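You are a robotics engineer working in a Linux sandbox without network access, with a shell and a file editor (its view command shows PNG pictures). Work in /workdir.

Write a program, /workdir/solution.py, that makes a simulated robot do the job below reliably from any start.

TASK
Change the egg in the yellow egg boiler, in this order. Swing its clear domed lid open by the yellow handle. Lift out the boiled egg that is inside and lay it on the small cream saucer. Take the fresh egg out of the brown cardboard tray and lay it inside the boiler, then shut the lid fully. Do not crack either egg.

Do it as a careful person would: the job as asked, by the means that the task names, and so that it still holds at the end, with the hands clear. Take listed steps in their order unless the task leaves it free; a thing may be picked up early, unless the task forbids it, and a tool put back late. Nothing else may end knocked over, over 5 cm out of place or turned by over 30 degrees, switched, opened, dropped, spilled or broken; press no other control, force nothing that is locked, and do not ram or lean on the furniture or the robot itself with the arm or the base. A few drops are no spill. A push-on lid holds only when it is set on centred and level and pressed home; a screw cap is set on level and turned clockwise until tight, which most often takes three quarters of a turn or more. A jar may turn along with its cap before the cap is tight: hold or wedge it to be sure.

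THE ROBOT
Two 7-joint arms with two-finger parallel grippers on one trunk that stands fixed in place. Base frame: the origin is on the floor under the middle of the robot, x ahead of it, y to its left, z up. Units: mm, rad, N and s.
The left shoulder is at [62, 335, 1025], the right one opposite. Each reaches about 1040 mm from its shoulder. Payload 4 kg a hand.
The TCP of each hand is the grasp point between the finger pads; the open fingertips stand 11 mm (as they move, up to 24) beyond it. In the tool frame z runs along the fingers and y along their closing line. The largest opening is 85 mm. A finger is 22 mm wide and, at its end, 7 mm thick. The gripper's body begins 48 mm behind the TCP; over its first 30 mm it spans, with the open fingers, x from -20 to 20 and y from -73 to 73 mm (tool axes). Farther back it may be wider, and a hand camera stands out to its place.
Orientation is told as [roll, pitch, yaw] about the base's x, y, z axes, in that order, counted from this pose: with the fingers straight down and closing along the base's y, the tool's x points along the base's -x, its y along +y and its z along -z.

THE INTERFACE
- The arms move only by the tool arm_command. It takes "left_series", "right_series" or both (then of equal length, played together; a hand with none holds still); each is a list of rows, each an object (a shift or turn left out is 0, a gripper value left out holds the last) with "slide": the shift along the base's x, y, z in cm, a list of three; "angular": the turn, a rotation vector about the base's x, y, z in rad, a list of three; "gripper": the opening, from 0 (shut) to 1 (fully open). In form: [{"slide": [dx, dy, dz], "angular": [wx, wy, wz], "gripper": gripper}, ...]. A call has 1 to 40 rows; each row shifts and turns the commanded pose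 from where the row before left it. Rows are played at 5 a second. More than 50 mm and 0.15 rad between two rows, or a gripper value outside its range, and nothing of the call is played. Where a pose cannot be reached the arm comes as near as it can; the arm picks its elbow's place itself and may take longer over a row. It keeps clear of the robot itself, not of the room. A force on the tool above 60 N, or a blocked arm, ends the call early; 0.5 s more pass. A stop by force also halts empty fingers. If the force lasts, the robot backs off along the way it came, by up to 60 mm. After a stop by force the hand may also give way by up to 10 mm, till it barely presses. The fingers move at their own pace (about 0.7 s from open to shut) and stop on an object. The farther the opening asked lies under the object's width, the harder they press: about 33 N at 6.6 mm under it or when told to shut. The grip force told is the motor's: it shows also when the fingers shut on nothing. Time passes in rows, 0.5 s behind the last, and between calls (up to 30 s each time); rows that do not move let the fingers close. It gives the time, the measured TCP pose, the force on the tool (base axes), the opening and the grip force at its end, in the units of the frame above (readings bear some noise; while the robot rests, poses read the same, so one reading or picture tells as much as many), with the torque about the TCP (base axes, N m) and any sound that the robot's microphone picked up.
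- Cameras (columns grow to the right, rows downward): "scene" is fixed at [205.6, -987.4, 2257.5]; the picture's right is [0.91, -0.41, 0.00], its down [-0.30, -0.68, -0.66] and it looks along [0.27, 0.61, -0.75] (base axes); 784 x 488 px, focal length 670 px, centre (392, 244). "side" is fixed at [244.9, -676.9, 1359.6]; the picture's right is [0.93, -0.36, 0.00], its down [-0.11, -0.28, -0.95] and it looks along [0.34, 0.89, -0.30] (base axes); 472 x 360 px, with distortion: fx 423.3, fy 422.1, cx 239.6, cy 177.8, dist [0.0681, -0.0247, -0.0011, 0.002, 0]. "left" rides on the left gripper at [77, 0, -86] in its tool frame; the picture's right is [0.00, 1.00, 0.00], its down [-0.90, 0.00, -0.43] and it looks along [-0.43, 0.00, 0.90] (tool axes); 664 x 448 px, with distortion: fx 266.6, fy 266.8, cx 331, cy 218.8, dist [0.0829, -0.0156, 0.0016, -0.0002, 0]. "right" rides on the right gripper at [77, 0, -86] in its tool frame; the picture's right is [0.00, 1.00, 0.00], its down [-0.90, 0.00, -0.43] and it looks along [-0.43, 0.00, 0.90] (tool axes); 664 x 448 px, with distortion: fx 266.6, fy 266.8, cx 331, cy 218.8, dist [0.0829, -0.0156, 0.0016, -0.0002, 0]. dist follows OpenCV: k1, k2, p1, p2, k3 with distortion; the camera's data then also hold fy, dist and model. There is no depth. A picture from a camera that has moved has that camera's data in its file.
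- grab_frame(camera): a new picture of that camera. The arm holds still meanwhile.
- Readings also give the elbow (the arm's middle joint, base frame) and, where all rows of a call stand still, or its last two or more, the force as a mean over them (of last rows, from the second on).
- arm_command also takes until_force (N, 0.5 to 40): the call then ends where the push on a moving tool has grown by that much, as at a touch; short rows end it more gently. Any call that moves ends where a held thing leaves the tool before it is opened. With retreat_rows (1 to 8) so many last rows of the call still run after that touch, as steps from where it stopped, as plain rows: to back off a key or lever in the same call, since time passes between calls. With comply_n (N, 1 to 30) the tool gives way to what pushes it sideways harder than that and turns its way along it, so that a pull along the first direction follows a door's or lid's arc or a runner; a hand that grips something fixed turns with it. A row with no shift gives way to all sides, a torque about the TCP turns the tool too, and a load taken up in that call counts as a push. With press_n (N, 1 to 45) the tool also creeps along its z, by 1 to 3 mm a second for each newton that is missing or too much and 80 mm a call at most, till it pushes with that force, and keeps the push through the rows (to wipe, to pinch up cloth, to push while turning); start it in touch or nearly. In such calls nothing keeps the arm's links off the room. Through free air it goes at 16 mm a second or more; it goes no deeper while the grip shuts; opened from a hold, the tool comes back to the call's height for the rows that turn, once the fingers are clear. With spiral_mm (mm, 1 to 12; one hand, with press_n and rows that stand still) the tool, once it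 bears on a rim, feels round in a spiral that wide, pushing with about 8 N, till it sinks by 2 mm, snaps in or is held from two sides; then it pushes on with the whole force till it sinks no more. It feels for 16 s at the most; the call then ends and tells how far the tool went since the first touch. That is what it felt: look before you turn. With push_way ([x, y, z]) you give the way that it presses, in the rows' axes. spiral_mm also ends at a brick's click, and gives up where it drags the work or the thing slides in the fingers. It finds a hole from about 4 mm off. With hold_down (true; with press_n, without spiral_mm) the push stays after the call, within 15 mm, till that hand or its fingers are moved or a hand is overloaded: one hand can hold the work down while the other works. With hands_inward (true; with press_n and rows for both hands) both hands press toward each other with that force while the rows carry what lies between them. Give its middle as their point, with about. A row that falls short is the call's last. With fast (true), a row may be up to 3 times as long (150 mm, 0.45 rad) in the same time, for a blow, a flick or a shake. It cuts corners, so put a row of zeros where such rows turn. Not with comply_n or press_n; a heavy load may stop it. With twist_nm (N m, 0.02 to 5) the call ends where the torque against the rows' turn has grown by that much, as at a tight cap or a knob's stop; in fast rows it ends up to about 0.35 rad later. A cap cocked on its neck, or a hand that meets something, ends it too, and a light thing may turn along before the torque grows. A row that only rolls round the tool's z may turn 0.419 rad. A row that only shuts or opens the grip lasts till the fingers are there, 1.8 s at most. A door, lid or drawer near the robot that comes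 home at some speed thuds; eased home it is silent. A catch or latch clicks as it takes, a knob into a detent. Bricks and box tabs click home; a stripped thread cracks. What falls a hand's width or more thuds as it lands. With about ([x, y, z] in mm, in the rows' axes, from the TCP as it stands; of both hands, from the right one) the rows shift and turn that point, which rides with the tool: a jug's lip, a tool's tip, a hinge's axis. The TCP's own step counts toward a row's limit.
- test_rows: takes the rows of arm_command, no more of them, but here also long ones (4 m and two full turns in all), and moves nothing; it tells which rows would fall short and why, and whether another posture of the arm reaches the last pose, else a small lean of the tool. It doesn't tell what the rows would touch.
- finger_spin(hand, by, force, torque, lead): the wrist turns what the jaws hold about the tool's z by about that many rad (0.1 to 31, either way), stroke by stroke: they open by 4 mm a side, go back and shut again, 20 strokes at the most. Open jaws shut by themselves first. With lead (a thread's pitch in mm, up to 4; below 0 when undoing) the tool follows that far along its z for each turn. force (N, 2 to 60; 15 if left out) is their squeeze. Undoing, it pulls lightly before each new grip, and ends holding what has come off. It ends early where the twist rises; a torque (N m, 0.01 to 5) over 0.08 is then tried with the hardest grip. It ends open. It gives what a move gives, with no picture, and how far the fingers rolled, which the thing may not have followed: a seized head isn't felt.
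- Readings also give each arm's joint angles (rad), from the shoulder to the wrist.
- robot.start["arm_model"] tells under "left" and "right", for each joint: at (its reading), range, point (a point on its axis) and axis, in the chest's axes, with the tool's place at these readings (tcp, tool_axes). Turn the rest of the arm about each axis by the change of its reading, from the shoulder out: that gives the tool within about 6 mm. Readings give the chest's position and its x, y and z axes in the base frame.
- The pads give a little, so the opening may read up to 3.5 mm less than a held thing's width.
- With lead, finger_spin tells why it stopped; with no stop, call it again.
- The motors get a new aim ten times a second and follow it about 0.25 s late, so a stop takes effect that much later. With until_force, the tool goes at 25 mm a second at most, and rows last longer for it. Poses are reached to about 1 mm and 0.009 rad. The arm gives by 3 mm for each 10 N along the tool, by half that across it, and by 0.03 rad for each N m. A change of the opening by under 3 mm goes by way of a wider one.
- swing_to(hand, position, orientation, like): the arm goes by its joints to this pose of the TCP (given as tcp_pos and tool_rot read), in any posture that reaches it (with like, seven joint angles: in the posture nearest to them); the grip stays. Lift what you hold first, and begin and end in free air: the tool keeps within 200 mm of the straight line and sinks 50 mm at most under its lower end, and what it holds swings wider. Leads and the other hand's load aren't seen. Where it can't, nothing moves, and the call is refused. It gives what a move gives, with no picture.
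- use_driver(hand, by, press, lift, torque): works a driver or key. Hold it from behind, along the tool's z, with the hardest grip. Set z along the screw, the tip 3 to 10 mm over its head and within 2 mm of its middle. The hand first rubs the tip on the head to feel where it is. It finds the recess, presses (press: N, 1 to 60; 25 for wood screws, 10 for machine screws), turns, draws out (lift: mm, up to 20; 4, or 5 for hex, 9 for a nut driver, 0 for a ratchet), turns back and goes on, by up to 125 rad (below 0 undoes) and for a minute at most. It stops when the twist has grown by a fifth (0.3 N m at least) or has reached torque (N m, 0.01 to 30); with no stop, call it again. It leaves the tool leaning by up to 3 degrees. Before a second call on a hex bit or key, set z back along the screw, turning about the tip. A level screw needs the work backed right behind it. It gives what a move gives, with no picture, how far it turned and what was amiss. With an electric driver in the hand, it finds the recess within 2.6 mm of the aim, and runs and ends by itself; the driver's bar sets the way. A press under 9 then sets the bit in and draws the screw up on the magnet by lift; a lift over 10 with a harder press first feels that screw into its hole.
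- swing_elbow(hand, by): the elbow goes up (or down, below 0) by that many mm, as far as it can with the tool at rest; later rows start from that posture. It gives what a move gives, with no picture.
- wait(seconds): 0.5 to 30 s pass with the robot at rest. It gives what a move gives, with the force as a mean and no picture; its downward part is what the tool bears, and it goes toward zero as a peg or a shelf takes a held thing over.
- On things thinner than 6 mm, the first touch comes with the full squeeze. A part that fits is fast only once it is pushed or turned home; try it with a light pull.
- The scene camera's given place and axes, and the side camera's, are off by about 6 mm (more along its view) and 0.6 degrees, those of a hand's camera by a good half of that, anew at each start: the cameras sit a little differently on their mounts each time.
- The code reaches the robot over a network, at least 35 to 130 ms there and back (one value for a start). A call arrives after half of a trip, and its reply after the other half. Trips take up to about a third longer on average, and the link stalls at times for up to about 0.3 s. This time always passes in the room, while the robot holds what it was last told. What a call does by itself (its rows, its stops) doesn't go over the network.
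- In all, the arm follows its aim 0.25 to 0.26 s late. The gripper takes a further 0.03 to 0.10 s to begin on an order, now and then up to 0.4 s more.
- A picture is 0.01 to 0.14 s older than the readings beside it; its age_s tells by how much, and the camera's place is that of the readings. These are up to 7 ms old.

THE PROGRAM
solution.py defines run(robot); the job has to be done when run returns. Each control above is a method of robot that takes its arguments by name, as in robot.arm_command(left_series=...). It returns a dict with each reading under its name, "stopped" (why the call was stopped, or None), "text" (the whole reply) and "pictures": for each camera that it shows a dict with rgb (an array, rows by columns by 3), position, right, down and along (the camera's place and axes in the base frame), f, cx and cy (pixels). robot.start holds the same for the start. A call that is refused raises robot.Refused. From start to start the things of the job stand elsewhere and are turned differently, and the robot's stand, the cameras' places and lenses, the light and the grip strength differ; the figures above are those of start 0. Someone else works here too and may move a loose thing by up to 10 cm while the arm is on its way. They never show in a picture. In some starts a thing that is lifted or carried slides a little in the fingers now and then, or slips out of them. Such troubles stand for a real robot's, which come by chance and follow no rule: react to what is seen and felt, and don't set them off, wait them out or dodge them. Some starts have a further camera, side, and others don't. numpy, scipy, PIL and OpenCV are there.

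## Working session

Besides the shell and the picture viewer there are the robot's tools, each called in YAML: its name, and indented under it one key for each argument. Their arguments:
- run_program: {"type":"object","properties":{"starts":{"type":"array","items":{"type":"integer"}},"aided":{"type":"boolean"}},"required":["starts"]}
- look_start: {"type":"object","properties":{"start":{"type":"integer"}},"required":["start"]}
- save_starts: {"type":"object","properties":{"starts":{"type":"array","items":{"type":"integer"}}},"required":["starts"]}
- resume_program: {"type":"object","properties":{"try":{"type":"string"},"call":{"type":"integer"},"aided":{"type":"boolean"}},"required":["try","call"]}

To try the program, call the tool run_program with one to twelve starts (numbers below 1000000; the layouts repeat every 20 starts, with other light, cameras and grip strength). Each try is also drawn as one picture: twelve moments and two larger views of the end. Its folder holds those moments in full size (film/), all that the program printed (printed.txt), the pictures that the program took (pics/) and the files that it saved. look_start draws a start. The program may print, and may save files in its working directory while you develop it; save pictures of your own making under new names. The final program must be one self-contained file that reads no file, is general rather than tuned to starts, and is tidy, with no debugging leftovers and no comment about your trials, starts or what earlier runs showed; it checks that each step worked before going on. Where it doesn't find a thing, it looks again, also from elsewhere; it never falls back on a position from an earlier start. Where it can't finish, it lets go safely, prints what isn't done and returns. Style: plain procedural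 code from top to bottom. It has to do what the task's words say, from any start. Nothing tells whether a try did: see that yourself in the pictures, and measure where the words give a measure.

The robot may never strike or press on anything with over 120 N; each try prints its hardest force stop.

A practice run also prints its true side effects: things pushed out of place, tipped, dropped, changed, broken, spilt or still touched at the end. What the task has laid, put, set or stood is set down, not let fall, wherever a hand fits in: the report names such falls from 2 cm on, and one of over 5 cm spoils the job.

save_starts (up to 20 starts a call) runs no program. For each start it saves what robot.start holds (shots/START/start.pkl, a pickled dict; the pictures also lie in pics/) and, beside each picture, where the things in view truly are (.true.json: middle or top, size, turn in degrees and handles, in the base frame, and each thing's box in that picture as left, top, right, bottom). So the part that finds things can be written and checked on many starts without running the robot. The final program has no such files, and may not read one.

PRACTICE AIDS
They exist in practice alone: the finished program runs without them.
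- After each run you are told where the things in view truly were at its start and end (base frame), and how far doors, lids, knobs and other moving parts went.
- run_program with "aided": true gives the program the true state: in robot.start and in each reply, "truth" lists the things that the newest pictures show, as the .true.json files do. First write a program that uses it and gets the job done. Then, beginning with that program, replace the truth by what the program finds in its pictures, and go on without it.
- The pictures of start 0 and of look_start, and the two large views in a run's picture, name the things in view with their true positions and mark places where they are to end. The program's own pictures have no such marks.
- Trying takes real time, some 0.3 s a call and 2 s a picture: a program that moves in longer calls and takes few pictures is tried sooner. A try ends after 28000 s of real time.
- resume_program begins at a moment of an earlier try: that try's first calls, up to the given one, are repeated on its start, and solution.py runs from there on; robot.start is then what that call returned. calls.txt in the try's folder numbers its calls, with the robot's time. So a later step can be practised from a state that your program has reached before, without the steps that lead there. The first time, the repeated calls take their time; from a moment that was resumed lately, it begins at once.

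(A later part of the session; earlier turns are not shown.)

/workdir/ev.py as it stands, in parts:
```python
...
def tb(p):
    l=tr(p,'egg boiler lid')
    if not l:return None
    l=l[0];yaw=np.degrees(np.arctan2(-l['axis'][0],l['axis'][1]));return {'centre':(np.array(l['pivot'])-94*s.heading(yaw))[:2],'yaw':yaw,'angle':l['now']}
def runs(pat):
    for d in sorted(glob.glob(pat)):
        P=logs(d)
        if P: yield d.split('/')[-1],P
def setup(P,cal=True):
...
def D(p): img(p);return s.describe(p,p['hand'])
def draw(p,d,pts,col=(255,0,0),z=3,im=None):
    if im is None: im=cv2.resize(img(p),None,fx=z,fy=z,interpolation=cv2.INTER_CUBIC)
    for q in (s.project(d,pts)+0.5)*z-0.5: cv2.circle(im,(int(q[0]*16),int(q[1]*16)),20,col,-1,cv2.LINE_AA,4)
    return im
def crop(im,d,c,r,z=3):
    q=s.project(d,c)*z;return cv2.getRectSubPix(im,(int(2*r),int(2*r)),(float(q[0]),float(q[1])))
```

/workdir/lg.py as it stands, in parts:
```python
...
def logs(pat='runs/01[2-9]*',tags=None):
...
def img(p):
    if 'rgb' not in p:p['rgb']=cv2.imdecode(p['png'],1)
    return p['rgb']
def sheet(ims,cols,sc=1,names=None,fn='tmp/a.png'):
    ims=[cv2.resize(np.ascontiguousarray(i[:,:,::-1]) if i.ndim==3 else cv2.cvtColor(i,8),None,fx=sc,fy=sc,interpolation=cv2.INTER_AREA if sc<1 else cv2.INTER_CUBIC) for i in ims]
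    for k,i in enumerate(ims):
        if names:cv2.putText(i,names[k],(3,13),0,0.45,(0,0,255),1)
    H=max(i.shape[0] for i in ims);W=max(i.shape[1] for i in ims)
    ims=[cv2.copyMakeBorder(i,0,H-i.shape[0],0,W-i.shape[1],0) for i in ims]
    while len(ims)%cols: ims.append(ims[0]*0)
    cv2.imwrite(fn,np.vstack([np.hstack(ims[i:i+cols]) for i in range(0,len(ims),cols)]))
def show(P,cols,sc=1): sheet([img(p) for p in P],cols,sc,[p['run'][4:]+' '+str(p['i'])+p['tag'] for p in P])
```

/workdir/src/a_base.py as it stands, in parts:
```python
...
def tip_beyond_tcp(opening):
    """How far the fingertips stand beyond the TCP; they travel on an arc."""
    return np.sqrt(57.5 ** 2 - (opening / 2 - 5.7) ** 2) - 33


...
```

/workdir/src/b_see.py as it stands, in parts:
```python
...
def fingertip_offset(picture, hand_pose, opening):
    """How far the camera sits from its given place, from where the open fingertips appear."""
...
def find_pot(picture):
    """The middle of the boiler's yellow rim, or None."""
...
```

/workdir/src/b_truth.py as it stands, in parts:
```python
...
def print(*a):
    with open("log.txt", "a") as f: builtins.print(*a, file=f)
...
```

```bash
cd /workdir; cat src/b_see.py
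```

```text
# ---------------------------------------------------------------- pictures

def project(picture, points):
    """Pixel places of points; far outside the picture for those that the camera cannot see."""
    q = (np.asarray(points, float) - picture["position"]) @ picture["axes"].T
    depth = np.maximum(q[..., 2], 1e-3)
    x, y = np.clip(q[..., 0] / depth, -1.9, 1.9), np.clip(q[..., 1] / depth, -1.3, 1.3)
    k1, k2, p1, p2, k3 = picture["dist"]
    r2 = x * x + y * y
    radial = 1 + r2 * (k1 + r2 * (k2 + r2 * k3))
    column = x * radial + 2 * p1 * x * y + p2 * (r2 + 2 * x * x)
    row = y * radial + 2 * p2 * x * y + p1 * (r2 + 2 * y * y)
    pixels = np.stack([column * picture["f"] + picture["cx"], row * picture["fy"] + picture["cy"]], -1)
    return np.where((q[..., 2:] > 10) & (r2[..., None] < 3.4), pixels, -1000.0)


def sample(image, pixels):
    """The image's values at these places, NaN outside it."""
    return map_coordinates(image, [pixels[..., 1], pixels[..., 0]], order=1, cval=np.nan)


def describe(shot, hand):
    """A picture with its camera's corrected place and with maps of the colours that matter."""
    logs = np.log(cv2.GaussianBlur(shot["rgb"].astype(np.float32), (0, 0), 0.7) + 8)
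    light = logs[..., 1]
    red, blue = logs[..., 0] - light, logs[..., 2] - light
    if hand not in counter_tint:
        lit = light > np.log(70)
        counter_tint[hand] = np.median(red[lit]), np.median(blue[lit])
    red, blue = red - counter_tint[hand][0], blue - counter_tint[hand][1]
    axes = np.array([shot["right"], shot["down"], shot["along"]], float)
    return {
        "position": np.array(shot["position"]) + camera_offset.get(hand, np.zeros(3)) @ axes, "axes": axes,
        "f": shot["f"], "fy": shot.get("fy", shot["f"]), "cx": shot["cx"], "cy": shot["cy"],
        "dist": shot.get("dist", np.zeros(5)), "light": light, "blue": blue,
        "yellow": np.clip((-blue - np.abs(red) - 0.03) / 0.45, 0, 1),
        "scarlet": np.clip((red + np.minimum(blue, 0) - 0.3) / 0.3, 0, 1),
        "brown": np.clip(np.minimum(np.minimum(red, -blue), blue + 3 * red) / 0.17, 0, 1),
        "shell": np.clip(np.minimum(np.minimum(red - 0.05, 1.6 * (red + blue)), 0.7 - red) / 0.17, 0, 1),
    }


def from_above(picture, image, centre, height, reach, cell):
    """The image laid onto a level plane, with the x and y of each cell."""
    steps = np.arange(-reach, reach + cell, cell)
    grid = np.stack(np.meshgrid(centre[0] + steps, centre[1] + steps, [height], indexing="ij"), -1)[:, :, 0]
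    return sample(image, project(picture, grid)).astype(np.float32), grid[..., :2]


def band(inner, outer, cell):
    """A filter that takes the mean over a ring."""
    steps = np.arange(-45, 46) * cell
    radius = np.hypot(*np.meshgrid(steps, steps))
    ring = np.clip((np.minimum(radius - inner, outer - radius)) / cell + 0.5, 0, 1)
    return (ring / ring.sum()).astype(np.float32)


def filtered(image, kernel):
    return cv2.filter2D(np.nan_to_num(image), -1, kernel, borderType=cv2.BORDER_CONSTANT)


def peak(score, grid):
    best = np.unravel_index(np.argmax(score), score.shape)
    return grid[best], float(score[best])


def circle(radius, height, count=60):
    angles = np.linspace(0, 2 * np.pi, count, endpoint=False)
    return np.column_stack([radius * np.cos(angles), radius * np.sin(angles), np.full(count, height)])


def fit_outline(picture, image, outline, guess, slack, reaches, contrast=0.25):
    """Move a model until its outline lies on the edges where the image's value falls.

    outline(values) gives points on the outline and, for each, a point just outside it. slack tells
    how far each value may be from its guess. Gives the values, and for each point whether it found an edge.
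    """
    guess = np.array(guess, float)
    values = guess
    for reach in reaches:
        on, outside = (project(picture, points) for points in outline(values))
        normals = (outside - on) / np.maximum(np.linalg.norm(outside - on, axis=1, keepdims=True), 1e-6)
        steps = np.arange(-reach - 2, reach + 2.1, 0.25)
        profiles = sample(image, on[:, None] + steps[:, None] * normals[:, None])
        falls = np.nan_to_num(profiles[:, :-16] + profiles[:, 4:-12] - profiles[:, 12:-4] - profiles[:, 16:]) / 2
        best = np.argmax(falls * (1 - 0.4 * (steps[8:-8] / reach) ** 2), axis=1)
        seen = falls[np.arange(len(on)), best] > contrast
        edges = on + steps[8:-8][best, None] * normals

        def misses(trial):
            return np.sum((project(picture, outline(trial)[0]) - edges) * normals, axis=1)

        values = least_squares(lambda trial: np.append(misses(trial)[seen], (trial - guess) / slack),
                               values, loss="soft_l1", f_scale=0.7, x_scale=slack, max_nfev=12).x
    return values, seen & (np.abs(misses(values)) < 0.6 * reach)


def fingertip_offset(picture, hand_pose, opening):
    """How far the camera sits from its given place, from where the open fingertips appear."""
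    place, axes = hand_pose
    along = np.linspace(0, 1, 8)[:, None]
    on, outside = [], []
    for start, end, out in FINGERTIP_EDGES:
        points = np.array(start) + along * np.subtract(end, start) + [0, opening / 2, tip_beyond_tcp(opening)]
        for side in ([1, 1, 1], [1, -1, 1]):
            on.append(points * side)
            outside.append((points + out) * side)
    on, outside = (np.vstack(points) @ axes.T + place for points in (on, outside))

    def outline(offset):
        return on - offset @ picture["axes"], outside - offset @ picture["axes"]

    dark = -np.exp(picture["light"]) / 100
    starts = [(x, y, 0) for x in (-3, 0, 3) for y in (-3, 0, 3)]
    fits = [fit_outline(picture, dark, outline, start, np.full(3, 10.0), (6, 4, 2)) for start in starts]
    offset, matched = max(fits, key=lambda fit: fit[1].sum())
    return offset, matched.mean()


# ---------------------------------------------------------------- finding the things

def boiler_points(boiler, points):
    """From the boiler's frame (origin under the pot's middle, x toward the hinge) to the base frame."""
    return np.asarray(points, float) @ turn("z", boiler["yaw"]).T + np.append(boiler["centre"], 0)


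def lid_points(boiler, angle, points):
    """From the lid's frame (forward from the hinge, left, up) to the base frame."""
    return boiler_points(boiler, (np.asarray(points, float) * [-1, 1, 1]) @ turn("y", angle).T + HINGE)


def handle_line():
    bend = np.radians([15, 45, 75])
    half = [(25, h) for h in range(66, 83, 4)] + list(zip(17 + 8 * np.cos(bend), 83 + 8 * np.sin(bend)))
    half += [(y, 91) for y in range(14, 0, -4)]
    return np.array([(115, -y, h) for y, h in half] + [(115, y, h) for y, h in half[::-1]], float)


def tube_outline(line, radius, eye):
    sideways = np.cross(np.gradient(line, axis=0), line - eye)
    sideways /= np.linalg.norm(sideways, axis=1, keepdims=True)
    line, sideways = np.vstack([line, line]), np.vstack([sideways, -sideways])
    return line + radius * sideways, line + (radius + 1) * sideways


def find_pot(picture):
    """The middle of the boiler's yellow rim, or None."""
    yellow, grid = from_above(picture, picture["yellow"], picture["position"], POT_RIM_Z, 520, 2.0)
    centre, score = peak(filtered(yellow, band(79, 85, 2.0) - band(68, 76, 2.0)), grid)

    def outline(at):
        return circle(79, POT_RIM_Z) + np.append(at, 0), circle(78, POT_RIM_Z) + np.append(at, 0)

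    centre, matched = fit_outline(picture, picture["yellow"], outline, centre, np.full(2, 10.0), (5, 3))
    picture["q"] = score, matched.mean()
    return centre if score > 0.2 and matched.mean() > 0.3 else None


def fit_boiler(picture, boiler):
    """The boiler's place, turn and lid angle, refined on its rim and handle; None if the handle is not there."""
    def as_boiler(values):
        return {"centre": values[:2], "yaw": values[2], "angle": values[3]}

    def outline(values):
        trial = as_boiler(values)
        on, outside = tube_outline(lid_points(trial, values[3], handle_line()), 5.2, picture["position"])
        return (np.vstack([on, boiler_points(trial, circle(79, POT_RIM_Z))]),
                np.vstack([outside, boiler_points(trial, circle(78, POT_RIM_Z))]))

    guess = [*boiler["centre"], boiler["yaw"], boiler["angle"]]
    values, matched = fit_outline(picture, picture["yellow"], outline, guess, np.array([1.5, 1.5, 1.0, 3.0]), (6, 4, 3))
    picture["q"] = matched[:-60].mean(), matched[-60:].mean()
    return as_boiler(values) if matched[:-60].mean() > 0.5 else None


def find_boiler(picture):
    """The boiler's place, turn and lid angle, or None."""
    centre = find_pot(picture)
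    if centre is None:
        return None
    yellow = cv2.GaussianBlur(picture["yellow"], (0, 0), 1.5)
    scarlet = cv2.GaussianBlur(picture["scarlet"], (0, 0), 2.0)
    lid_angles = np.arange(0, 101, 1.5)
    upright = {"centre": np.zeros(2), "yaw": 0.0}
    beside = [[0, 0, 0], [11, 0, 0], [-11, 0, 0], [0, 0, 12]]
    handles = np.array([lid_points(upright, angle, handle_line() + np.array(beside)[:, None]) for angle in lid_angles])
    best_score, best = -1.0, None
    for yaw in np.arange(-70, 70.1, 1.0):
        trial = {"centre": centre, "yaw": yaw}
        on_handle = np.nan_to_num(sample(yellow, project(picture, boiler_points(trial, handles)))).mean(axis=2)
        scores = on_handle[:, 0] - 0.5 * on_handle[:, 1:].mean(axis=1)
        scores += 0.4 * np.nan_to_num(sample(scarlet, project(picture, boiler_points(trial, [SWITCH]))))
        if scores.max() > best_score:
            best_score, best = scores.max(), dict(trial, angle=lid_angles[np.argmax(scores)])
    return fit_boiler(picture, best)


def find_saucer(picture):
    """The middle of the saucer, by the gold line inside its round edge, or None."""
    cell = 1.6
    blue, grid = from_above(picture, picture["blue"] + 0.3 * picture["light"], picture["position"], SAUCER_RIM_Z - 1, 400, cell)
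    line = np.clip(cv2.GaussianBlur(blue, (0, 0), 2.5) - blue, -0.06, 0.06) / 0.06
    centre, score = peak(filtered(line, band(60.5, 63.5, cell) - band(54, 58, cell)), grid)
    picture["q"] = score,
    return centre if score > 0.45 else None


def find_tray(picture):
    """The middle and turn of the brown tray, or None."""
    cell = 2.0
    brown, grid = from_above(picture, picture["brown"], picture["position"], TRAY_RIM_Z, 400, cell)
    steps = np.arange(-55, 56) * cell
    offsets = np.stack(np.meshgrid(steps, steps, indexing="ij"), -1)
    best_score, best = -1.0, None
    for yaw in np.arange(0, 180, 6.0):
        beyond = np.max(np.abs(offsets @ turn("z", yaw)[:2, :2]) - TRAY_HALF, axis=-1)
        inside, around = beyond < 0, (beyond > 0) & (beyond < 14)
        centre, score = peak(filtered(brown, (inside / inside.sum() - around / around.sum()).astype(np.float32)), grid)
        if score > best_score:
            best_score, best = score, {"centre": centre, "yaw": yaw}
    picture["q"] = best_score,
    return best if best_score > 0.45 else None


def egg_outline(centre, axis, eye):
    stretch = EGG_RADIUS * np.eye(3) + (EGG_HALF_LENGTH - EGG_RADIUS) * np.outer(axis, axis)
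    view = np.linalg.solve(stretch, eye - centre)
    far = view @ view
    ring = circle(np.sqrt(1 - 1 / far), 0, 48) @ tool_axes(view, np.array([0.7, 0.7, -0.2])).T
    return centre + (view / far + ring) @ stretch, centre + (view / far + 1.05 * ring) @ stretch


def find_egg(picture, near, height, reach, standing=False):
    """The middle and long axis of the egg that lies at this height within reach of near, or None."""
    cell = 1.5
    shell, grid = from_above(picture, picture["shell"], near, height, reach + 45, cell)
    score = filtered(shell, band(-5, 20, cell) - 0.7 * band(33, 42, cell))
    centre, score = peak(np.where(np.linalg.norm(grid - near[:2], axis=-1) < reach, score, 0), grid)
    if score < 0.4:
        return None

    def as_egg(values):
        return {"centre": values[:3], "axis": leaning(values[4], values[3])[:, 2]}

    def outline(values):
        return egg_outline(*as_egg(values).values(), picture["position"])

    shell = cv2.GaussianBlur(picture["shell"], (0, 0), 1.2)
    size = picture["f"] * EGG_RADIUS / np.linalg.norm(np.append(centre, height) - picture["position"])
    reaches = np.maximum(np.array([0.35, 0.2, 0.12]) * size, 3)
    attitudes = [(0, 20)] * standing + [(yaw, 90) for yaw in (0, 45, 90, 135)]
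    fits = [fit_outline(picture, shell, outline, [*centre, height, *attitude], np.array([9, 9, 0.7, 40, 2]), reaches, 0.15)
            for attitude in attitudes]
    values, matched = max(fits, key=lambda fit: fit[1].mean() + 0.08 * (fit[0][4] < 55))
    picture["q"] = score, matched.mean()
    return as_egg(values) if matched.mean() > 0.45 else None
```

```bash
cd /workdir; cat src/b_truth.py; cat src/c_steps.py; cat ev.py lg.py pr.py
```

```text
import pickle
np.set_printoptions(precision=1, suppress=True, linewidth=200)
LOG = []
import builtins
def print(*a):
    with open("log.txt", "a") as f: builtins.print(*a, file=f)
def boiler_points(boiler, points):
    return np.asarray(points, float) @ turn("z", boiler["yaw"]).T + np.append(boiler["centre"], 0)
def lid_points(boiler, angle, points):
    return boiler_points(boiler, (np.asarray(points, float) * [-1, 1, 1]) @ turn("y", angle).T + HINGE)
def tr(p, name, key="centre"):
    return [x for x in p["truth"] if x["name"] == name and key in x]
def look(robot, hand, tag=""):
    r = robot.grab_frame(camera=hand)
    p = dict(r["pictures"][hand]); p["truth"] = r.get("truth", []); p["tag"] = tag; p["hand"] = hand
    p["tool"] = tool_pose(hand); p["opening"] = readings[hand + "_width"]
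    q = dict(p); q["png"] = cv2.imencode(".png", q.pop("rgb"))[1]; LOG.append(q); pickle.dump(LOG, open("log.pkl", "wb"))
    print("  LOOK", tag, [(x["now"], x["pivot"][:2], x["axis"][0]) for x in tr(p, "egg boiler lid")], [(x["centre"], x["yaw"], x["tilt"]) for x in tr(p, "egg")],
          [x["centre"][:2] for x in tr(p, "saucer")], [(x["centre"][:2], x["yaw"]) for x in tr(p, "egg tray")])
    return p
def find_boiler(p, prior):
    lid = tr(p, "egg boiler lid")
    if not lid: return prior
    lid = lid[0]; yaw = np.degrees(np.arctan2(-lid["axis"][0], lid["axis"][1]))
    return {"centre": (np.array(lid["pivot"]) - 94 * heading(yaw))[:2], "yaw": yaw, "angle": lid["now"]}
def find_saucer(p, prior):
    s = tr(p, "saucer")
    return np.array(s[0]["centre"][:2]) if s else prior
def find_tray(p, prior):
    s = tr(p, "egg tray")
    return {"centre": np.array(s[0]["centre"][:2]), "yaw": s[0]["yaw"]} if s else prior
def find_egg(p, near):
    e = min(tr(p, "egg"), key=lambda e: np.linalg.norm(np.array(e["centre"]) - near))
    t = np.radians(e["tilt"])
    return {"centre": np.array(e["centre"]), "axis": heading(e["yaw"] + 90) * np.sin(t) + UP * np.cos(t)}
_move, _set = move, set_opening
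def move(robot, hand, poses, step=40.0, opening=None, touch=None):
    ok = _move(robot, hand, poses, step, opening, touch); r = readings
    print(hand[0], "t%.0f" % r["clock"], tool_pose(hand)[0], "err", tool_pose(hand)[0] - poses[-1][0], "F", r[hand + "_force"], "w", r[hand + "_width"], r[hand + "_gripper_force"],
          "q", " ".join("%.1f" % x for x in r[hand + "_joint angles"]), "elb", np.round(r[hand + "_elbow"]), (r["stopped"] or "")[:110], [l for l in r["text"].split("\n") if "sound" in l.lower() or "hear" in l.lower()] or "")
    return ok
def set_opening(robot, hand, opening):
    _set(robot, hand, opening); r = readings
    print(hand[0], "open %.1f" % opening, "F", r[hand + "_force"], "w", r[hand + "_width"], r[hand + "_gripper_force"], (r["stopped"] or "")[:110], [l for l in r["text"].split("\n") if "sound" in l.lower() or "hear" in l.lower()] or "")


# ---------------------------------------------------------------- the lid

def handle_from_front(boiler, angle, pitch):
    """The pose that holds the handle's two legs between the pads."""
    axes = leaning(pitch, boiler["yaw"])
    return lid_points(boiler, angle, [115, 0, 81]) - axes[:, 2] * (tip_beyond_tcp(61) - 14), axes


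def handle_from_side(boiler, angle, back=0.0):
    """The pose that has the handle's right corner between the fingers, as far round as the arm reaches.

    With back, the hand stands off by so much, on a line that stays clear of the dome.
    """
    corner = lid_points(boiler, angle, [115, -23, 87])
    normal = lid_points(boiler, angle, [115, -23, 88]) - corner
    for yaw in np.arange(74, 30, -0.25):
        along = leaning(68 + angle / 11, boiler["yaw"] + yaw)[:, 2]
        axes = tool_axes(along, np.cross(along, normal))
        place = corner - axes @ [-4 - angle / 30, 0, tip_beyond_tcp(18) - 15]
        if np.linalg.norm(place - WRIST_TO_TCP * along - SHOULDER["right"]) < WRIST_REACH:
            break
    return place - back * unit(along - normal * max(along @ normal, 0)), axes


def over_boiler(boiler):
    return boiler_points(boiler, [-146, 0, 1160]), leaning(40, boiler["yaw"])


def view_boiler(robot, boiler):
    travel(robot, "right", [over_boiler(boiler)], opening=FULL_OPENING)
    return find_boiler(look(robot, "right", "boiler"), boiler)


def swing_from_front(robot, boiler, to):
    start = boiler["angle"]
    pose = handle_from_front(boiler, start, 62)
    travel(robot, "right", [backed(pose, 70)], opening=FULL_OPENING)
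    boiler = find_boiler(look(robot, "right", "front"), boiler)
    pose = handle_from_front(boiler, start, 62)
    move(robot, "right", [backed(pose, 45), pose], step=15, touch=6)
    set_opening(robot, "right", 52)
    arc = [handle_from_front(boiler, a, 62 - (a - start)) for a in np.linspace(start, to, 11)[1:]]
    move(robot, "right", arc, step=8)
    set_opening(robot, "right", 75)
    travel(robot, "right", [backed(tool_pose("right"), 60)], step=15)


def swing_from_side(robot, boiler, to):
    start = boiler["angle"]
    beside = boiler_points(boiler, [-50, -110, 1210]), leaning(50, boiler["yaw"] + 20)
    before = handle_from_side(boiler, start, 60)
    travel(robot, "right", [beside, shifted(before, [-30, 0, 50]), before], opening=28)
    boiler = find_boiler(look(robot, "right", "side"), boiler)
    move(robot, "right", [handle_from_side(boiler, start, 35), handle_from_side(boiler, start)], step=12, touch=4)
    set_opening(robot, "right", 18)
    angles = np.linspace(start, max(to, 9), int(abs(to - start) / 2.5) + 2)[1:]
    arc = [handle_from_side(boiler, a) for a in np.append(angles, np.arange(8.5, to, -0.5))]
    move(robot, "right", arc, step=8)
    look(robot, "right", "sideend")
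    set_opening(robot, "right", 22)
    after = handle_from_side(boiler, to, 60)
    travel(robot, "right", [after], step=15)
    travel(robot, "right", [shifted(after, [-30, 0, 50]), beside])


def open_lid(robot):
    travel(robot, "right", [(np.array([460.0, -30.0, 1200.0]), leaning(40))])
    boiler = find_boiler(look(robot, "right", "survey"), None)
    for _ in range(5):
        boiler = view_boiler(robot, boiler)
        if boiler["angle"] > 80:
            return boiler
        if boiler["angle"] < 40:
            swing_from_front(robot, boiler, min(boiler["angle"] + 25, 47))
        else:
            swing_from_side(robot, boiler, 90)
    raise Unfinished("the lid did not open")


def shut_lid(robot, boiler):
    for _ in range(3):
        boiler = view_boiler(robot, boiler)
        if boiler["angle"] < 5:
            break
        swing_from_side(robot, boiler, -2.5)
    axes = leaning(35, boiler["yaw"])
    top = lid_points(boiler, 0, [115, 0, 96]) - axes @ [-7, 0, tip_beyond_tcp(0)], axes
    travel(robot, "right", [shifted(top, [0, 0, 30])], opening=0)
    move(robot, "right", [shifted(top, [0, 0, -10])], step=3, touch=5)
    print("press", tool_pose("right")[0] - top[0])
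    travel(robot, "right", [shifted(top, [0, 0, 40])], step=15)
    return view_boiler(robot, boiler)


# ---------------------------------------------------------------- the eggs

def around_egg(centre, axes, depth=9.0):
    """The pose whose fingertips, once on the egg, reach so far past its middle."""
    return centre - axes[:, 2] * (tip_beyond_tcp(2 * EGG_RADIUS) - depth), axes


def grip_egg(robot, hand):
    for opening in (47, 43.5, 40, 36.5):
        set_opening(robot, hand, opening)
        if readings[hand + "_gripper_force"] > 5:
            return True
    return False


def lay_down(robot, hand, pose):
    move(robot, hand, [shifted(pose, [0, 0, 14])], step=12)
    move(robot, hand, [shifted(pose, [0, 0, -8])], step=2, touch=2)
    set_opening(robot, hand, 49)
    set_opening(robot, hand, 58)
    travel(robot, hand, [shifted(tool_pose(hand), [0, 0, 45])], step=12)


def move_boiled_egg(robot, boiler):
    travel(robot, "left", [(np.array([400.0, 190.0, 1130.0]), leaning(25))])
    saucer = find_saucer(look(robot, "left", "saucer_survey"), None)
    travel(robot, "left", [(boiler_points(boiler, [-110, 0, 1110]), leaning(45, boiler["yaw"]))])
    egg = find_egg(look(robot, "left", "potegg_far"), [*boiler["centre"], EGG_ON_RACK_Z])
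    axes = leaning(57, boiler["yaw"])
    travel(robot, "left", [backed(around_egg(egg["centre"], axes), 60)], opening=62)
    egg = find_egg(look(robot, "left", "potegg_near"), egg["centre"])
    pose = around_egg(egg["centre"], axes)
    move(robot, "left", [backed(pose, 40), pose], step=10, touch=3)
    grip_egg(robot, "left")
    move(robot, "left", [shifted(pose, [-10, 0, 35])], step=8)
    look(robot, "left", "held")
    out = boiler_points(boiler, [-110, 0, 1035])
    yaw = azimuth(np.append(saucer, 0) - SHOULDER["left"]) + 35
    axes = leaning(34, yaw, 180)
    above = np.append(saucer, 1010)
    middle = np.append((out[:2] + saucer) / 2 - [20, 0], 1030)
    move(robot, "left", [(out, leaning(35, 0, 30)), (middle, leaning(25, yaw / 2, 120)), (above - 20 * heading(yaw), axes)], step=30)
    saucer = find_saucer(look(robot, "left", "saucer_high"), saucer)
    pose = around_egg(np.append(saucer, SAUCER_FLOOR_Z + 23), axes)
    move(robot, "left", [shifted(pose, [0, 0, 35])], step=15)
    saucer = find_saucer(look(robot, "left", "saucer_low"), saucer)
    lay_down(robot, "left", around_egg(np.append(saucer, SAUCER_FLOOR_Z + 23), axes))
    travel(robot, "left", [(np.append(saucer, 1050) - 20 * heading(yaw), leaning(15, yaw, 180))], opening=FULL_OPENING)
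    look(robot, "left", "saucer_done")
    travel(robot, "left", [(np.array([330.0, 250.0, 1200.0]), leaning(10, 0, 90))])
    park(robot, "left")


def move_fresh_egg(robot, boiler):
    travel(robot, "right", [(np.array([400.0, -130.0, 1130.0]), leaning(25))])
    picture = look(robot, "right", "tray_survey")
    tray = find_tray(picture, None)
    egg = find_egg(picture, [*tray["centre"], EGG_IN_TRAY_Z])
    for _ in range(3):
        across = np.cross(egg["axis"], UP)
        across = unit(across if across[0] > 0 else -across)
        travel(robot, "right", [shifted(around_egg(egg["centre"], tool_axes(-UP, across)), [0, 0, 65])], opening=60)
        picture = look(robot, "right", "tray_near")
        tray = find_tray(picture, tray)
        egg = find_egg(picture, egg["centre"])
        offset = (egg["centre"][:2] - tray["centre"]) @ turn("z", tray["yaw"])[:2, :2]
        if abs(offset[1]) < 14:
            break
        wall = across * np.sign(across[:2] @ (egg["centre"][:2] - tray["centre"]))
        axes = tool_axes(-UP + np.tan(np.radians(22)) * wall, across)
        pose = around_egg(egg["centre"] - 2 * wall, axes, 0)
        move(robot, "right", [backed(pose, 35)], step=15)
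        move(robot, "right", [pose], step=5, touch=3)
        grip_egg(robot, "right")
        look(robot, "right", "pinch")
        inward = np.append((tray["centre"] - egg["centre"][:2]) * 0.9, 0)
        move(robot, "right", [shifted(pose, [0, 0, 3]), shifted(pose, inward + [0, 0, 3]), shifted(pose, inward)], step=8)
        set_opening(robot, "right", 56)
        move(robot, "right", [backed(tool_pose("right"), 35)], step=15)
        egg["centre"] = egg["centre"] + inward
    pose = around_egg(egg["centre"], tool_axes(-UP, across), 11)
    move(robot, "right", [backed(pose, 35)], step=15)
    move(robot, "right", [pose], step=5, touch=3)
    grip_egg(robot, "right")
    move(robot, "right", [shifted(pose, [0, 0, 30])], step=8)
    axes = leaning(17, boiler["yaw"], -90)
    above = around_egg(boiler_points(boiler, [-20, 0, EGG_ON_RACK_Z + 45]), axes, 11)
    move(robot, "right", [(np.append(pose[0][:2] * 0.75 + above[0][:2] * 0.25, 1030), pose[1]), above], step=30)
    boiler = find_boiler(look(robot, "right", "pot_held"), boiler)
    lay_down(robot, "right", around_egg(boiler_points(boiler, [0, 0, EGG_ON_RACK_Z]), axes, 11))
    travel(robot, "right", [(boiler_points(boiler, [-90, 0, 1110]), axes)])
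    return boiler


def run(robot):
    readings.update(robot.start)
    turn_camera_up(robot, "left")
    park(robot, "left")
    turn_camera_up(robot, "right")
    boiler = open_lid(robot)
    park(robot, "right")
    move_boiled_egg(robot, boiler)
    boiler = move_fresh_egg(robot, boiler)
    shut_lid(robot, boiler)
    park(robot, "right")
import os,time,sys
os.system('cat src/a_base.py src/b_see.py > tmp/see.py');sys.path.insert(0,'tmp')
import see as s
from lg import *
np.set_printoptions(precision=1,suppress=True,linewidth=200)
def tr(p,n): return [x for x in p['truth'] if x['name']==n and 'centre' in x]
def tb(p):
    l=tr(p,'egg boiler lid')
    if not l:return None
    l=l[0];yaw=np.degrees(np.arctan2(-l['axis'][0],l['axis'][1]));return {'centre':(np.array(l['pivot'])-94*s.heading(yaw))[:2],'yaw':yaw,'angle':l['now']}
def runs(pat):
    for d in sorted(glob.glob(pat)):
        P=logs(d)
        if P: yield d.split('/')[-1],P
def setup(P,cal=True):
    s.counter_tint.clear();s.camera_offset.clear();out={}
    for h in('right','left'):
        Q=[p for p in P if p['hand']==h]
        if not Q: continue
        p=Q[0];img(p);d=s.describe(p,h)
        if cal:
            o,q=s.fingertip_offset(d,p['tool'],p['opening']);s.camera_offset[h]=o;out[h]=(o,q)
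    return out
def D(p): img(p);return s.describe(p,p['hand'])
def draw(p,d,pts,col=(255,0,0),z=3,im=None):
    if im is None: im=cv2.resize(img(p),None,fx=z,fy=z,interpolation=cv2.INTER_CUBIC)
    for q in (s.project(d,pts)+0.5)*z-0.5: cv2.circle(im,(int(q[0]*16),int(q[1]*16)),20,col,-1,cv2.LINE_AA,4)
    return im
def crop(im,d,c,r,z=3):
    q=s.project(d,c)*z;return cv2.getRectSubPix(im,(int(2*r),int(2*r)),(float(q[0]),float(q[1])))
import pickle,cv2,glob,numpy as np
def logs(pat='runs/01[2-9]*',tags=None):
    out=[]
    for d in sorted(glob.glob(pat)):
        try:L=pickle.load(open(d+'/log.pkl','rb'))
        except: continue
        for i,p in enumerate(L):
            p['run']=d.split('/')[-1];p['i']=i
            if tags is None or p['tag'] in tags: out.append(p)
    return out
def img(p):
    if 'rgb' not in p:p['rgb']=cv2.imdecode(p['png'],1)
    return p['rgb']
def sheet(ims,cols,sc=1,names=None,fn='tmp/a.png'):
    ims=[cv2.resize(np.ascontiguousarray(i[:,:,::-1]) if i.ndim==3 else cv2.cvtColor(i,8),None,fx=sc,fy=sc,interpolation=cv2.INTER_AREA if sc<1 else cv2.INTER_CUBIC) for i in ims]
    for k,i in enumerate(ims):
        if names:cv2.putText(i,names[k],(3,13),0,0.45,(0,0,255),1)
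    H=max(i.shape[0] for i in ims);W=max(i.shape[1] for i in ims)
    ims=[cv2.copyMakeBorder(i,0,H-i.shape[0],0,W-i.shape[1],0) for i in ims]
    while len(ims)%cols: ims.append(ims[0]*0)
    cv2.imwrite(fn,np.vstack([np.hstack(ims[i:i+cols]) for i in range(0,len(ims),cols)]))
def show(P,cols,sc=1): sheet([img(p) for p in P],cols,sc,[p['run'][4:]+' '+str(p['i'])+p['tag'] for p in P])
import sys,re
L=open(sys.argv[1]+'/log.txt').read().split('\n')
a=int(sys.argv[2]) if len(sys.argv)>2 else 0;b=int(sys.argv[3]) if len(sys.argv)>3 else None
for i,l in list(enumerate(L))[a:b]:
    l=re.sub(r'\.0(?=[,\]\)])','',l);l=re.sub(r'\s+',' ',l);l=re.sub(r'stopped in row (\d+) \(\w+ hand\): the force on the tool changed[^\[]*',r'TOUCH\1 ',l)
    l=re.sub(r'err \[[^\]]*\]',lambda m:m.group(0) if max(abs(float(x)) for x in m.group(0)[5:-1].split())>2.5 else '',l)
    l=re.sub(r'F \[[^\]]*\]',lambda m:m.group(0) if max(abs(float(x)) for x in m.group(0)[3:-1].split(','))>1.5 else '',l)
    print(i,l[:230])
```

```bash
cd /workdir; cat > t.py <<'E'
from ev import *
P=logs('runs/013_start8')
show(P,5,0.55)
print([(p['i'],p['tag'],p['opening']) for p in P])
E
python t.py; nproc
```

```text
[(0, 'survey', 85.1), (1, 'boiler', 85.1), (2, 'front', 85.1), (3, 'boiler', 85.2), (4, 'side', 28.0), (5, 'sideend', 17.2), (6, 'boiler', 85.4), (7, 'saucer_survey', 85.3), (8, 'potegg_far', 85.3), (9, 'potegg_near', 62.4), (10, 'held', 42.8), (11, 'saucer_high', 42.8), (12, 'saucer_low', 42.8), (13, 'saucer_done', 85.4), (14, 'tray_survey', 85.4), (15, 'tray_near', 60.6), (16, 'pinch', 41.4), (17, 'tray_near', 60.3), (18, 'pot_held', 43.3), (19, 'boiler', 85.4), (20, 'side', 27.8), (21, 'sideend', 17.3), (22, 'boiler', 84.8), (23, 'boiler', 85.3)]
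2
```

View /workdir/tmp/a.png

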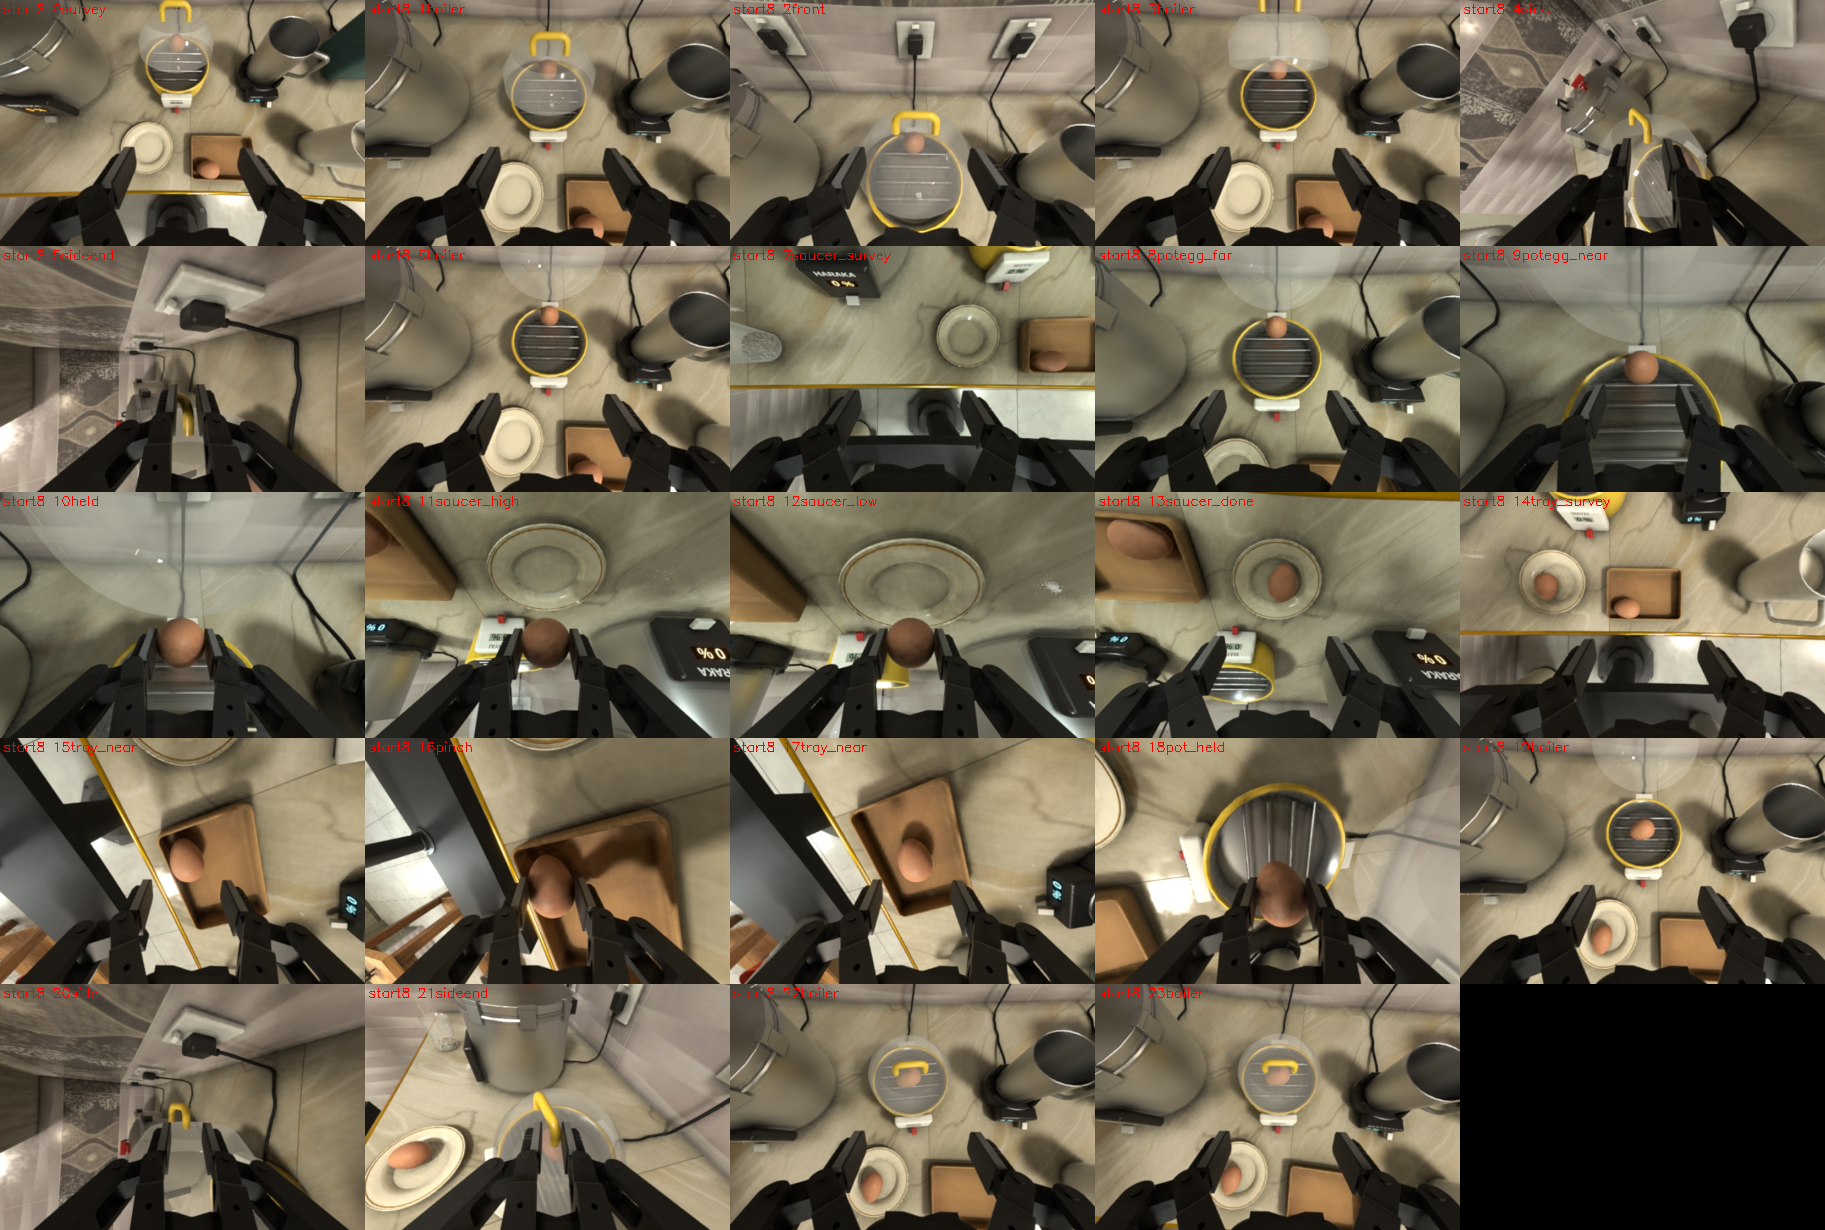

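```bash
cd /workdir; cat > t.py <<'E'
from ev import *
for name,P in runs('runs/01[23]*'):
    setup(P,False)
    print(name)
    for p in P:
        if p['tag'] in('survey','boiler','front','potegg_far','pot_held') and p['i']<20:
            d=D(p);t0=time.time();c=s.find_pot(d);t=tb(p)
            print('  ',p['i'],p['tag'],None if c is None or t is None else c-t['centre'],np.round(d['q'],2).tolist(),'%.2f'%(time.time()-t0),end=';')
    print()
E
python t.py
```

```text
012_start4
   0 survey [-0.1 -4.3] [0.49, 0.58] 0.11;   1 boiler [-0.9 -4.6] [0.43, 0.68] 0.08;   2 front [-1.1 -4.3] [0.34, 0.53] 0.07;   3 boiler [-0.6 -3.8] [0.65, 0.72] 0.07;   6 boiler [-0.7 -4.1] [0.77, 0.93] 0.08;   8 potegg_far [-1.6  3.3] [0.73, 0.93] 0.07;   18 pot_held [ 2.9 -2.6] [0.62, 0.73] 0.07;   19 boiler [-1.1 -3.5] [0.8, 1.0] 0.07;
013_start0
   0 survey [0.1 1.7] [0.47, 0.5] 0.07;   1 boiler [0.6 0.1] [0.43, 0.48] 0.07;   2 front [-0.3 -1.1] [0.33, 0.47] 0.07;   3 boiler [1.  0.3] [0.63, 0.72] 0.07;   6 boiler [0.9 0.4] [0.77, 0.93] 0.08;   8 potegg_far [ 2.7 -1.3] [0.74, 0.93] 0.06;   18 pot_held [-0.3 -0.7] [0.57, 0.72] 0.07;   19 boiler [-0.3  0.4] [0.82, 1.0] 0.07;
013_start11
   0 survey [0.1 2.5] [0.43, 0.6] 0.07;   1 boiler [-0.   1.7] [0.41, 0.53] 0.07;   2 front None [0.32, 0.28] 0.07;   3 boiler [0.5 0.5] [0.61, 0.77] 0.06;   6 boiler [1.1 0.8] [0.65, 0.93] 0.05;   8 potegg_far [ 0.6 -1.7] [0.75, 0.93] 0.05;   18 pot_held None [0.4, 0.25] 0.07;   19 boiler [1.8 0.5] [0.69, 0.97] 0.07;
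013_start13
   0 survey [4.5 1.5] [0.42, 0.45] 0.07;   1 boiler [4.5 1. ] [0.39, 0.42] 0.07;   2 front None [0.17, 0.27] 0.07;   3 boiler [5.2 0.1] [0.54, 0.47] 0.07;   6 boiler [4.8 1.4] [0.59, 0.47] 0.07;   8 potegg_far [4.2 6.2] [0.71, 0.93] 0.07;   18 pot_held None [0.21, 0.23] 0.07;   19 boiler [4.  1.6] [0.62, 0.53] 0.07;
013_start16
   0 survey [1.1 0.9] [0.51, 0.6] 0.07;   1 boiler [-0.2  1.1] [0.47, 0.63] 0.06;   2 front [-0.9  1.1] [0.37, 0.57] 0.07;   3 boiler [0.3 0.9] [0.69, 0.78] 0.07;   6 boiler [0.  0.2] [0.78, 0.93] 0.07;   8 potegg_far [-2.4 -2.2] [0.76, 0.93] 0.07;   18 pot_held [-1.1 -1.6] [0.58, 0.73] 0.07;   19 boiler [-0.1  0.1] [0.83, 1.0] 0.07;
013_start18
   0 survey [ 0.2 -4.1] [0.41, 0.52] 0.07;   1 boiler [ 0.4 -4. ] [0.38, 0.5] 0.07;   2 front None [0.18, 0.3] 0.07;   3 boiler [ 0.8 -3.4] [0.5, 0.45] 0.07;   6 boiler [ 0.5 -2.8] [0.51, 0.45] 0.07;   8 potegg_far [-2.5  1. ] [0.71, 0.83] 0.07;   18 pot_held None [0.32, 0.3] 0.07;   19 boiler [-0.3 -3.3] [0.53, 0.43] 0.07;
013_start2
   0 survey [-3.7  0.8] [0.44, 0.47] 0.05;   1 boiler [-3.9  0.5] [0.4, 0.5] 0.05;   2 front [-3.6 -0.1] [0.35, 0.47] 0.06;   3 boiler [-3.3 -0.8] [0.64, 0.67] 0.06;   6 boiler [-4.1  0.6] [0.73, 0.73] 0.06;   8 potegg_far [5.7 1.9] [0.71, 0.92] 0.06;   18 pot_held [-0.8 -4.9] [0.61, 0.73] 0.06;   19 boiler [-4.   0.1] [0.77, 0.98] 0.07;
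013_start7
   0 survey [ 1.8 -0.9] [0.45, 0.53] 0.07;   1 boiler [ 1.  -0.9] [0.43, 0.57] 0.07;   2 front [2.8 0.8] [0.22, 0.43] 0.05;   3 boiler [ 2.  -0.7] [0.57, 0.52] 0.06;   6 boiler [ 1.5 -0.6] [0.63, 0.48] 0.07;   8 potegg_far [4.2 1.8] [0.62, 0.47] 0.07;   18 pot_held [-1.8 -4.1] [0.37, 0.32] 0.05;   19 boiler [-0.3 -0.4] [0.67, 0.53] 0.07;
013_start8
   0 survey [-0.9 -5.4] [0.46, 0.5] 0.07;   1 boiler [-1.3 -5. ] [0.42, 0.42] 0.07;   2 front [-1.1 -3.7] [0.3, 0.43] 0.07;   3 boiler [-0.4 -5.6] [0.62, 0.65] 0.07;   6 boiler [-1.6 -6.4] [0.72, 0.68] 0.07;   8 potegg_far [ 2.1 -0.9] [0.64, 0.5] 0.07;   18 pot_held [ 3.4 -3.6] [0.59, 0.73] 0.07;   19 boiler [-2.2 -5.5] [0.77, 0.88] 0.06;
```

```bash
cd /workdir; cat > t.py <<'E'
from ev import *
ims=[]
for name,P in runs('runs/013_start1[138]'):
    setup(P,False)
    for p in P:
        if p['i'] in(2,6,18):
            d=D(p);t=tb(p);c=np.append(t['centre'],975)
            r=140 if p['i']!=6 else 70
            z=2 if p['i']==6 else 1
            for im in(img(p),cv2.cvtColor((d['yellow']*255).astype('uint8'),8)):
                im=cv2.resize(im,None,fx=z,fy=z,interpolation=cv2.INTER_CUBIC)
                ims.append(crop(im,d,c,145,z))
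sheet(ims,6)
E
python t.py
```

```text
(no output)
```

View /workdir/tmp/a.png

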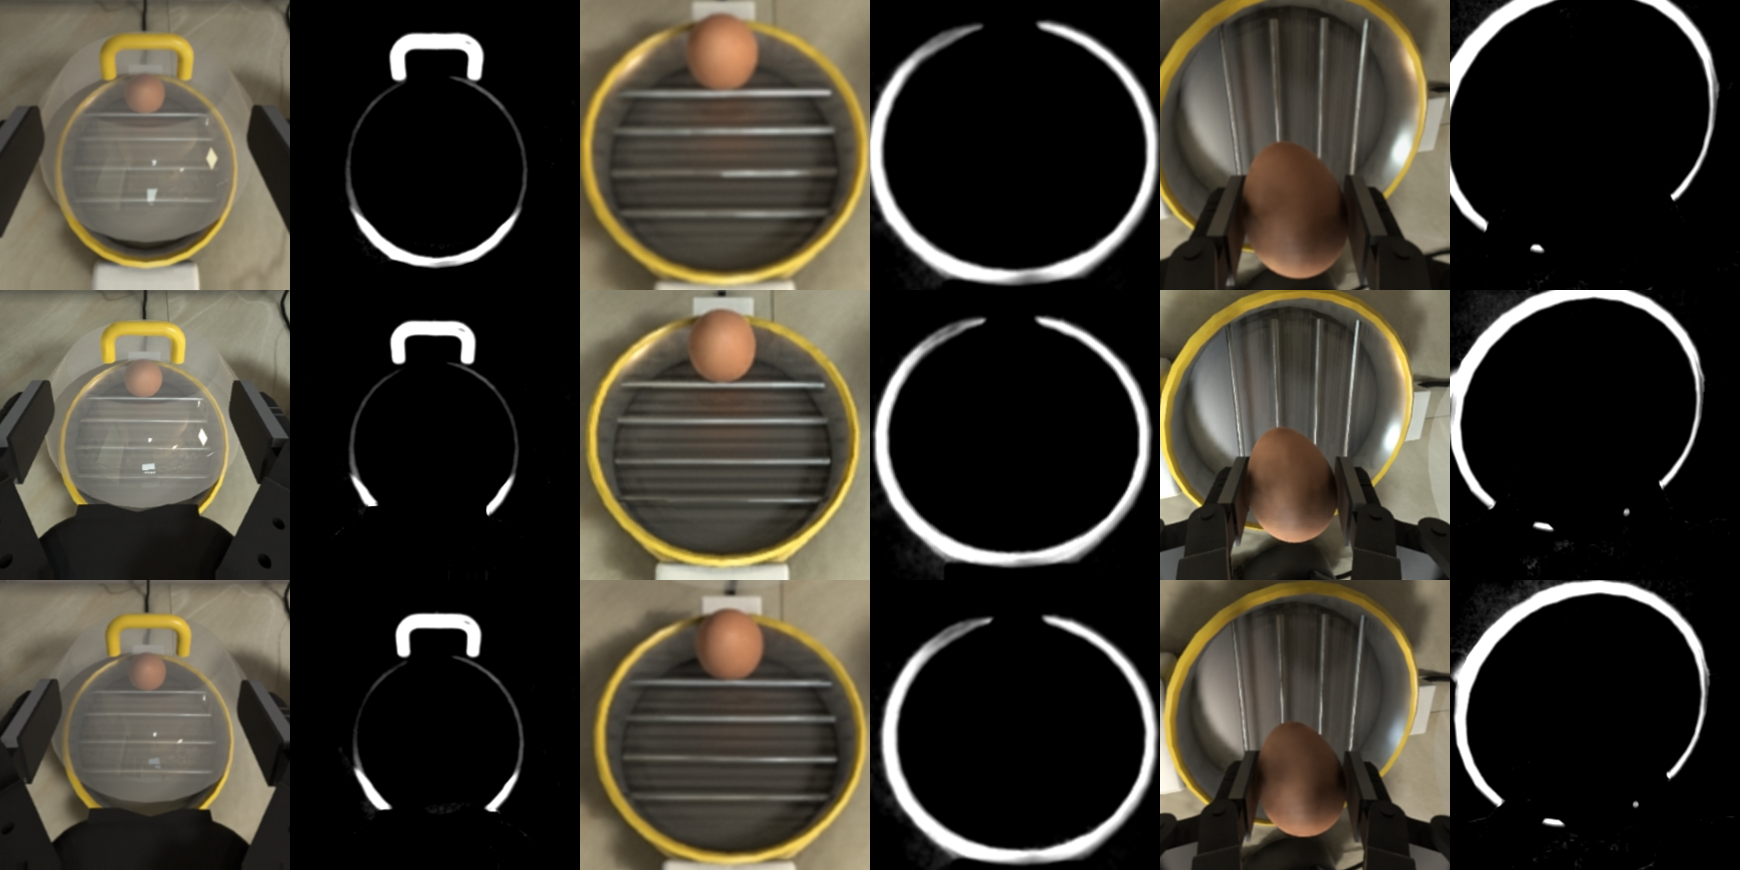

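```bash
cd /workdir; ls runs/013_start8 shots | head -40; cat > t.py <<'E'
from ev import *
ims=[]
for name,P in list(runs('runs/013_start*'))[:6]:
    setup(P,False)
    Q=[p for p in P if p['hand']=='right' and p['opening']>84][:3]
    p=Q[0];d=D(p)
    mx=np.max([img(q) for q in Q],0)
    d['light']=np.max([D(q)['light'] for q in Q],0)
    o,q=s.fingertip_offset(d,p['tool'],p['opening']);print(name,o,q)
    place,axes=p['tool'];op=p['opening']
    al=np.linspace(0,1,8)[:,None];on=[]
    for a,b,out in s.FINGERTIP_EDGES:
        pts=np.array(a)+al*np.subtract(b,a)+[0,op/2,s.tip_beyond_tcp(op)]
        on+=[pts,pts*[1,-1,1]]
    on=np.vstack(on)@axes.T+place-o@d['axes']
    z=5
    im=cv2.resize((255*(mx/255)**0.6).astype('uint8'),None,fx=z,fy=z,interpolation=cv2.INTER_CUBIC)
    im=draw(p,d,on,z=z,im=im)
    for sg in(1,-1):
        ims.append(crop(im,d,place+axes@[3,sg*46,0]-o@d['axes'],215,z))
sheet(ims,4)
E
python t.py
```

```text
runs/013_start8:
calls.txt
film
film.png
log.pkl
log.txt
pics
printed.txt
solution.py

shots:
0
1
10
11
12
13
14
15
16
17
18
19
2
3
4
5
6
7
8
9
013_start0 [-0.5 -2.8  0.5] 0.875
013_start11 [ 2.8 -4.2  4.6] 0.609375
013_start13 [ 1.9  0.5 -5.5] 0.796875
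013_start16 [ 1.2 -3.   0.5] 0.84375
013_start18 [-1.2 -2.5 -6.7] 0.9375
013_start2 [ 0.6 -5.   0.5] 0.75
```

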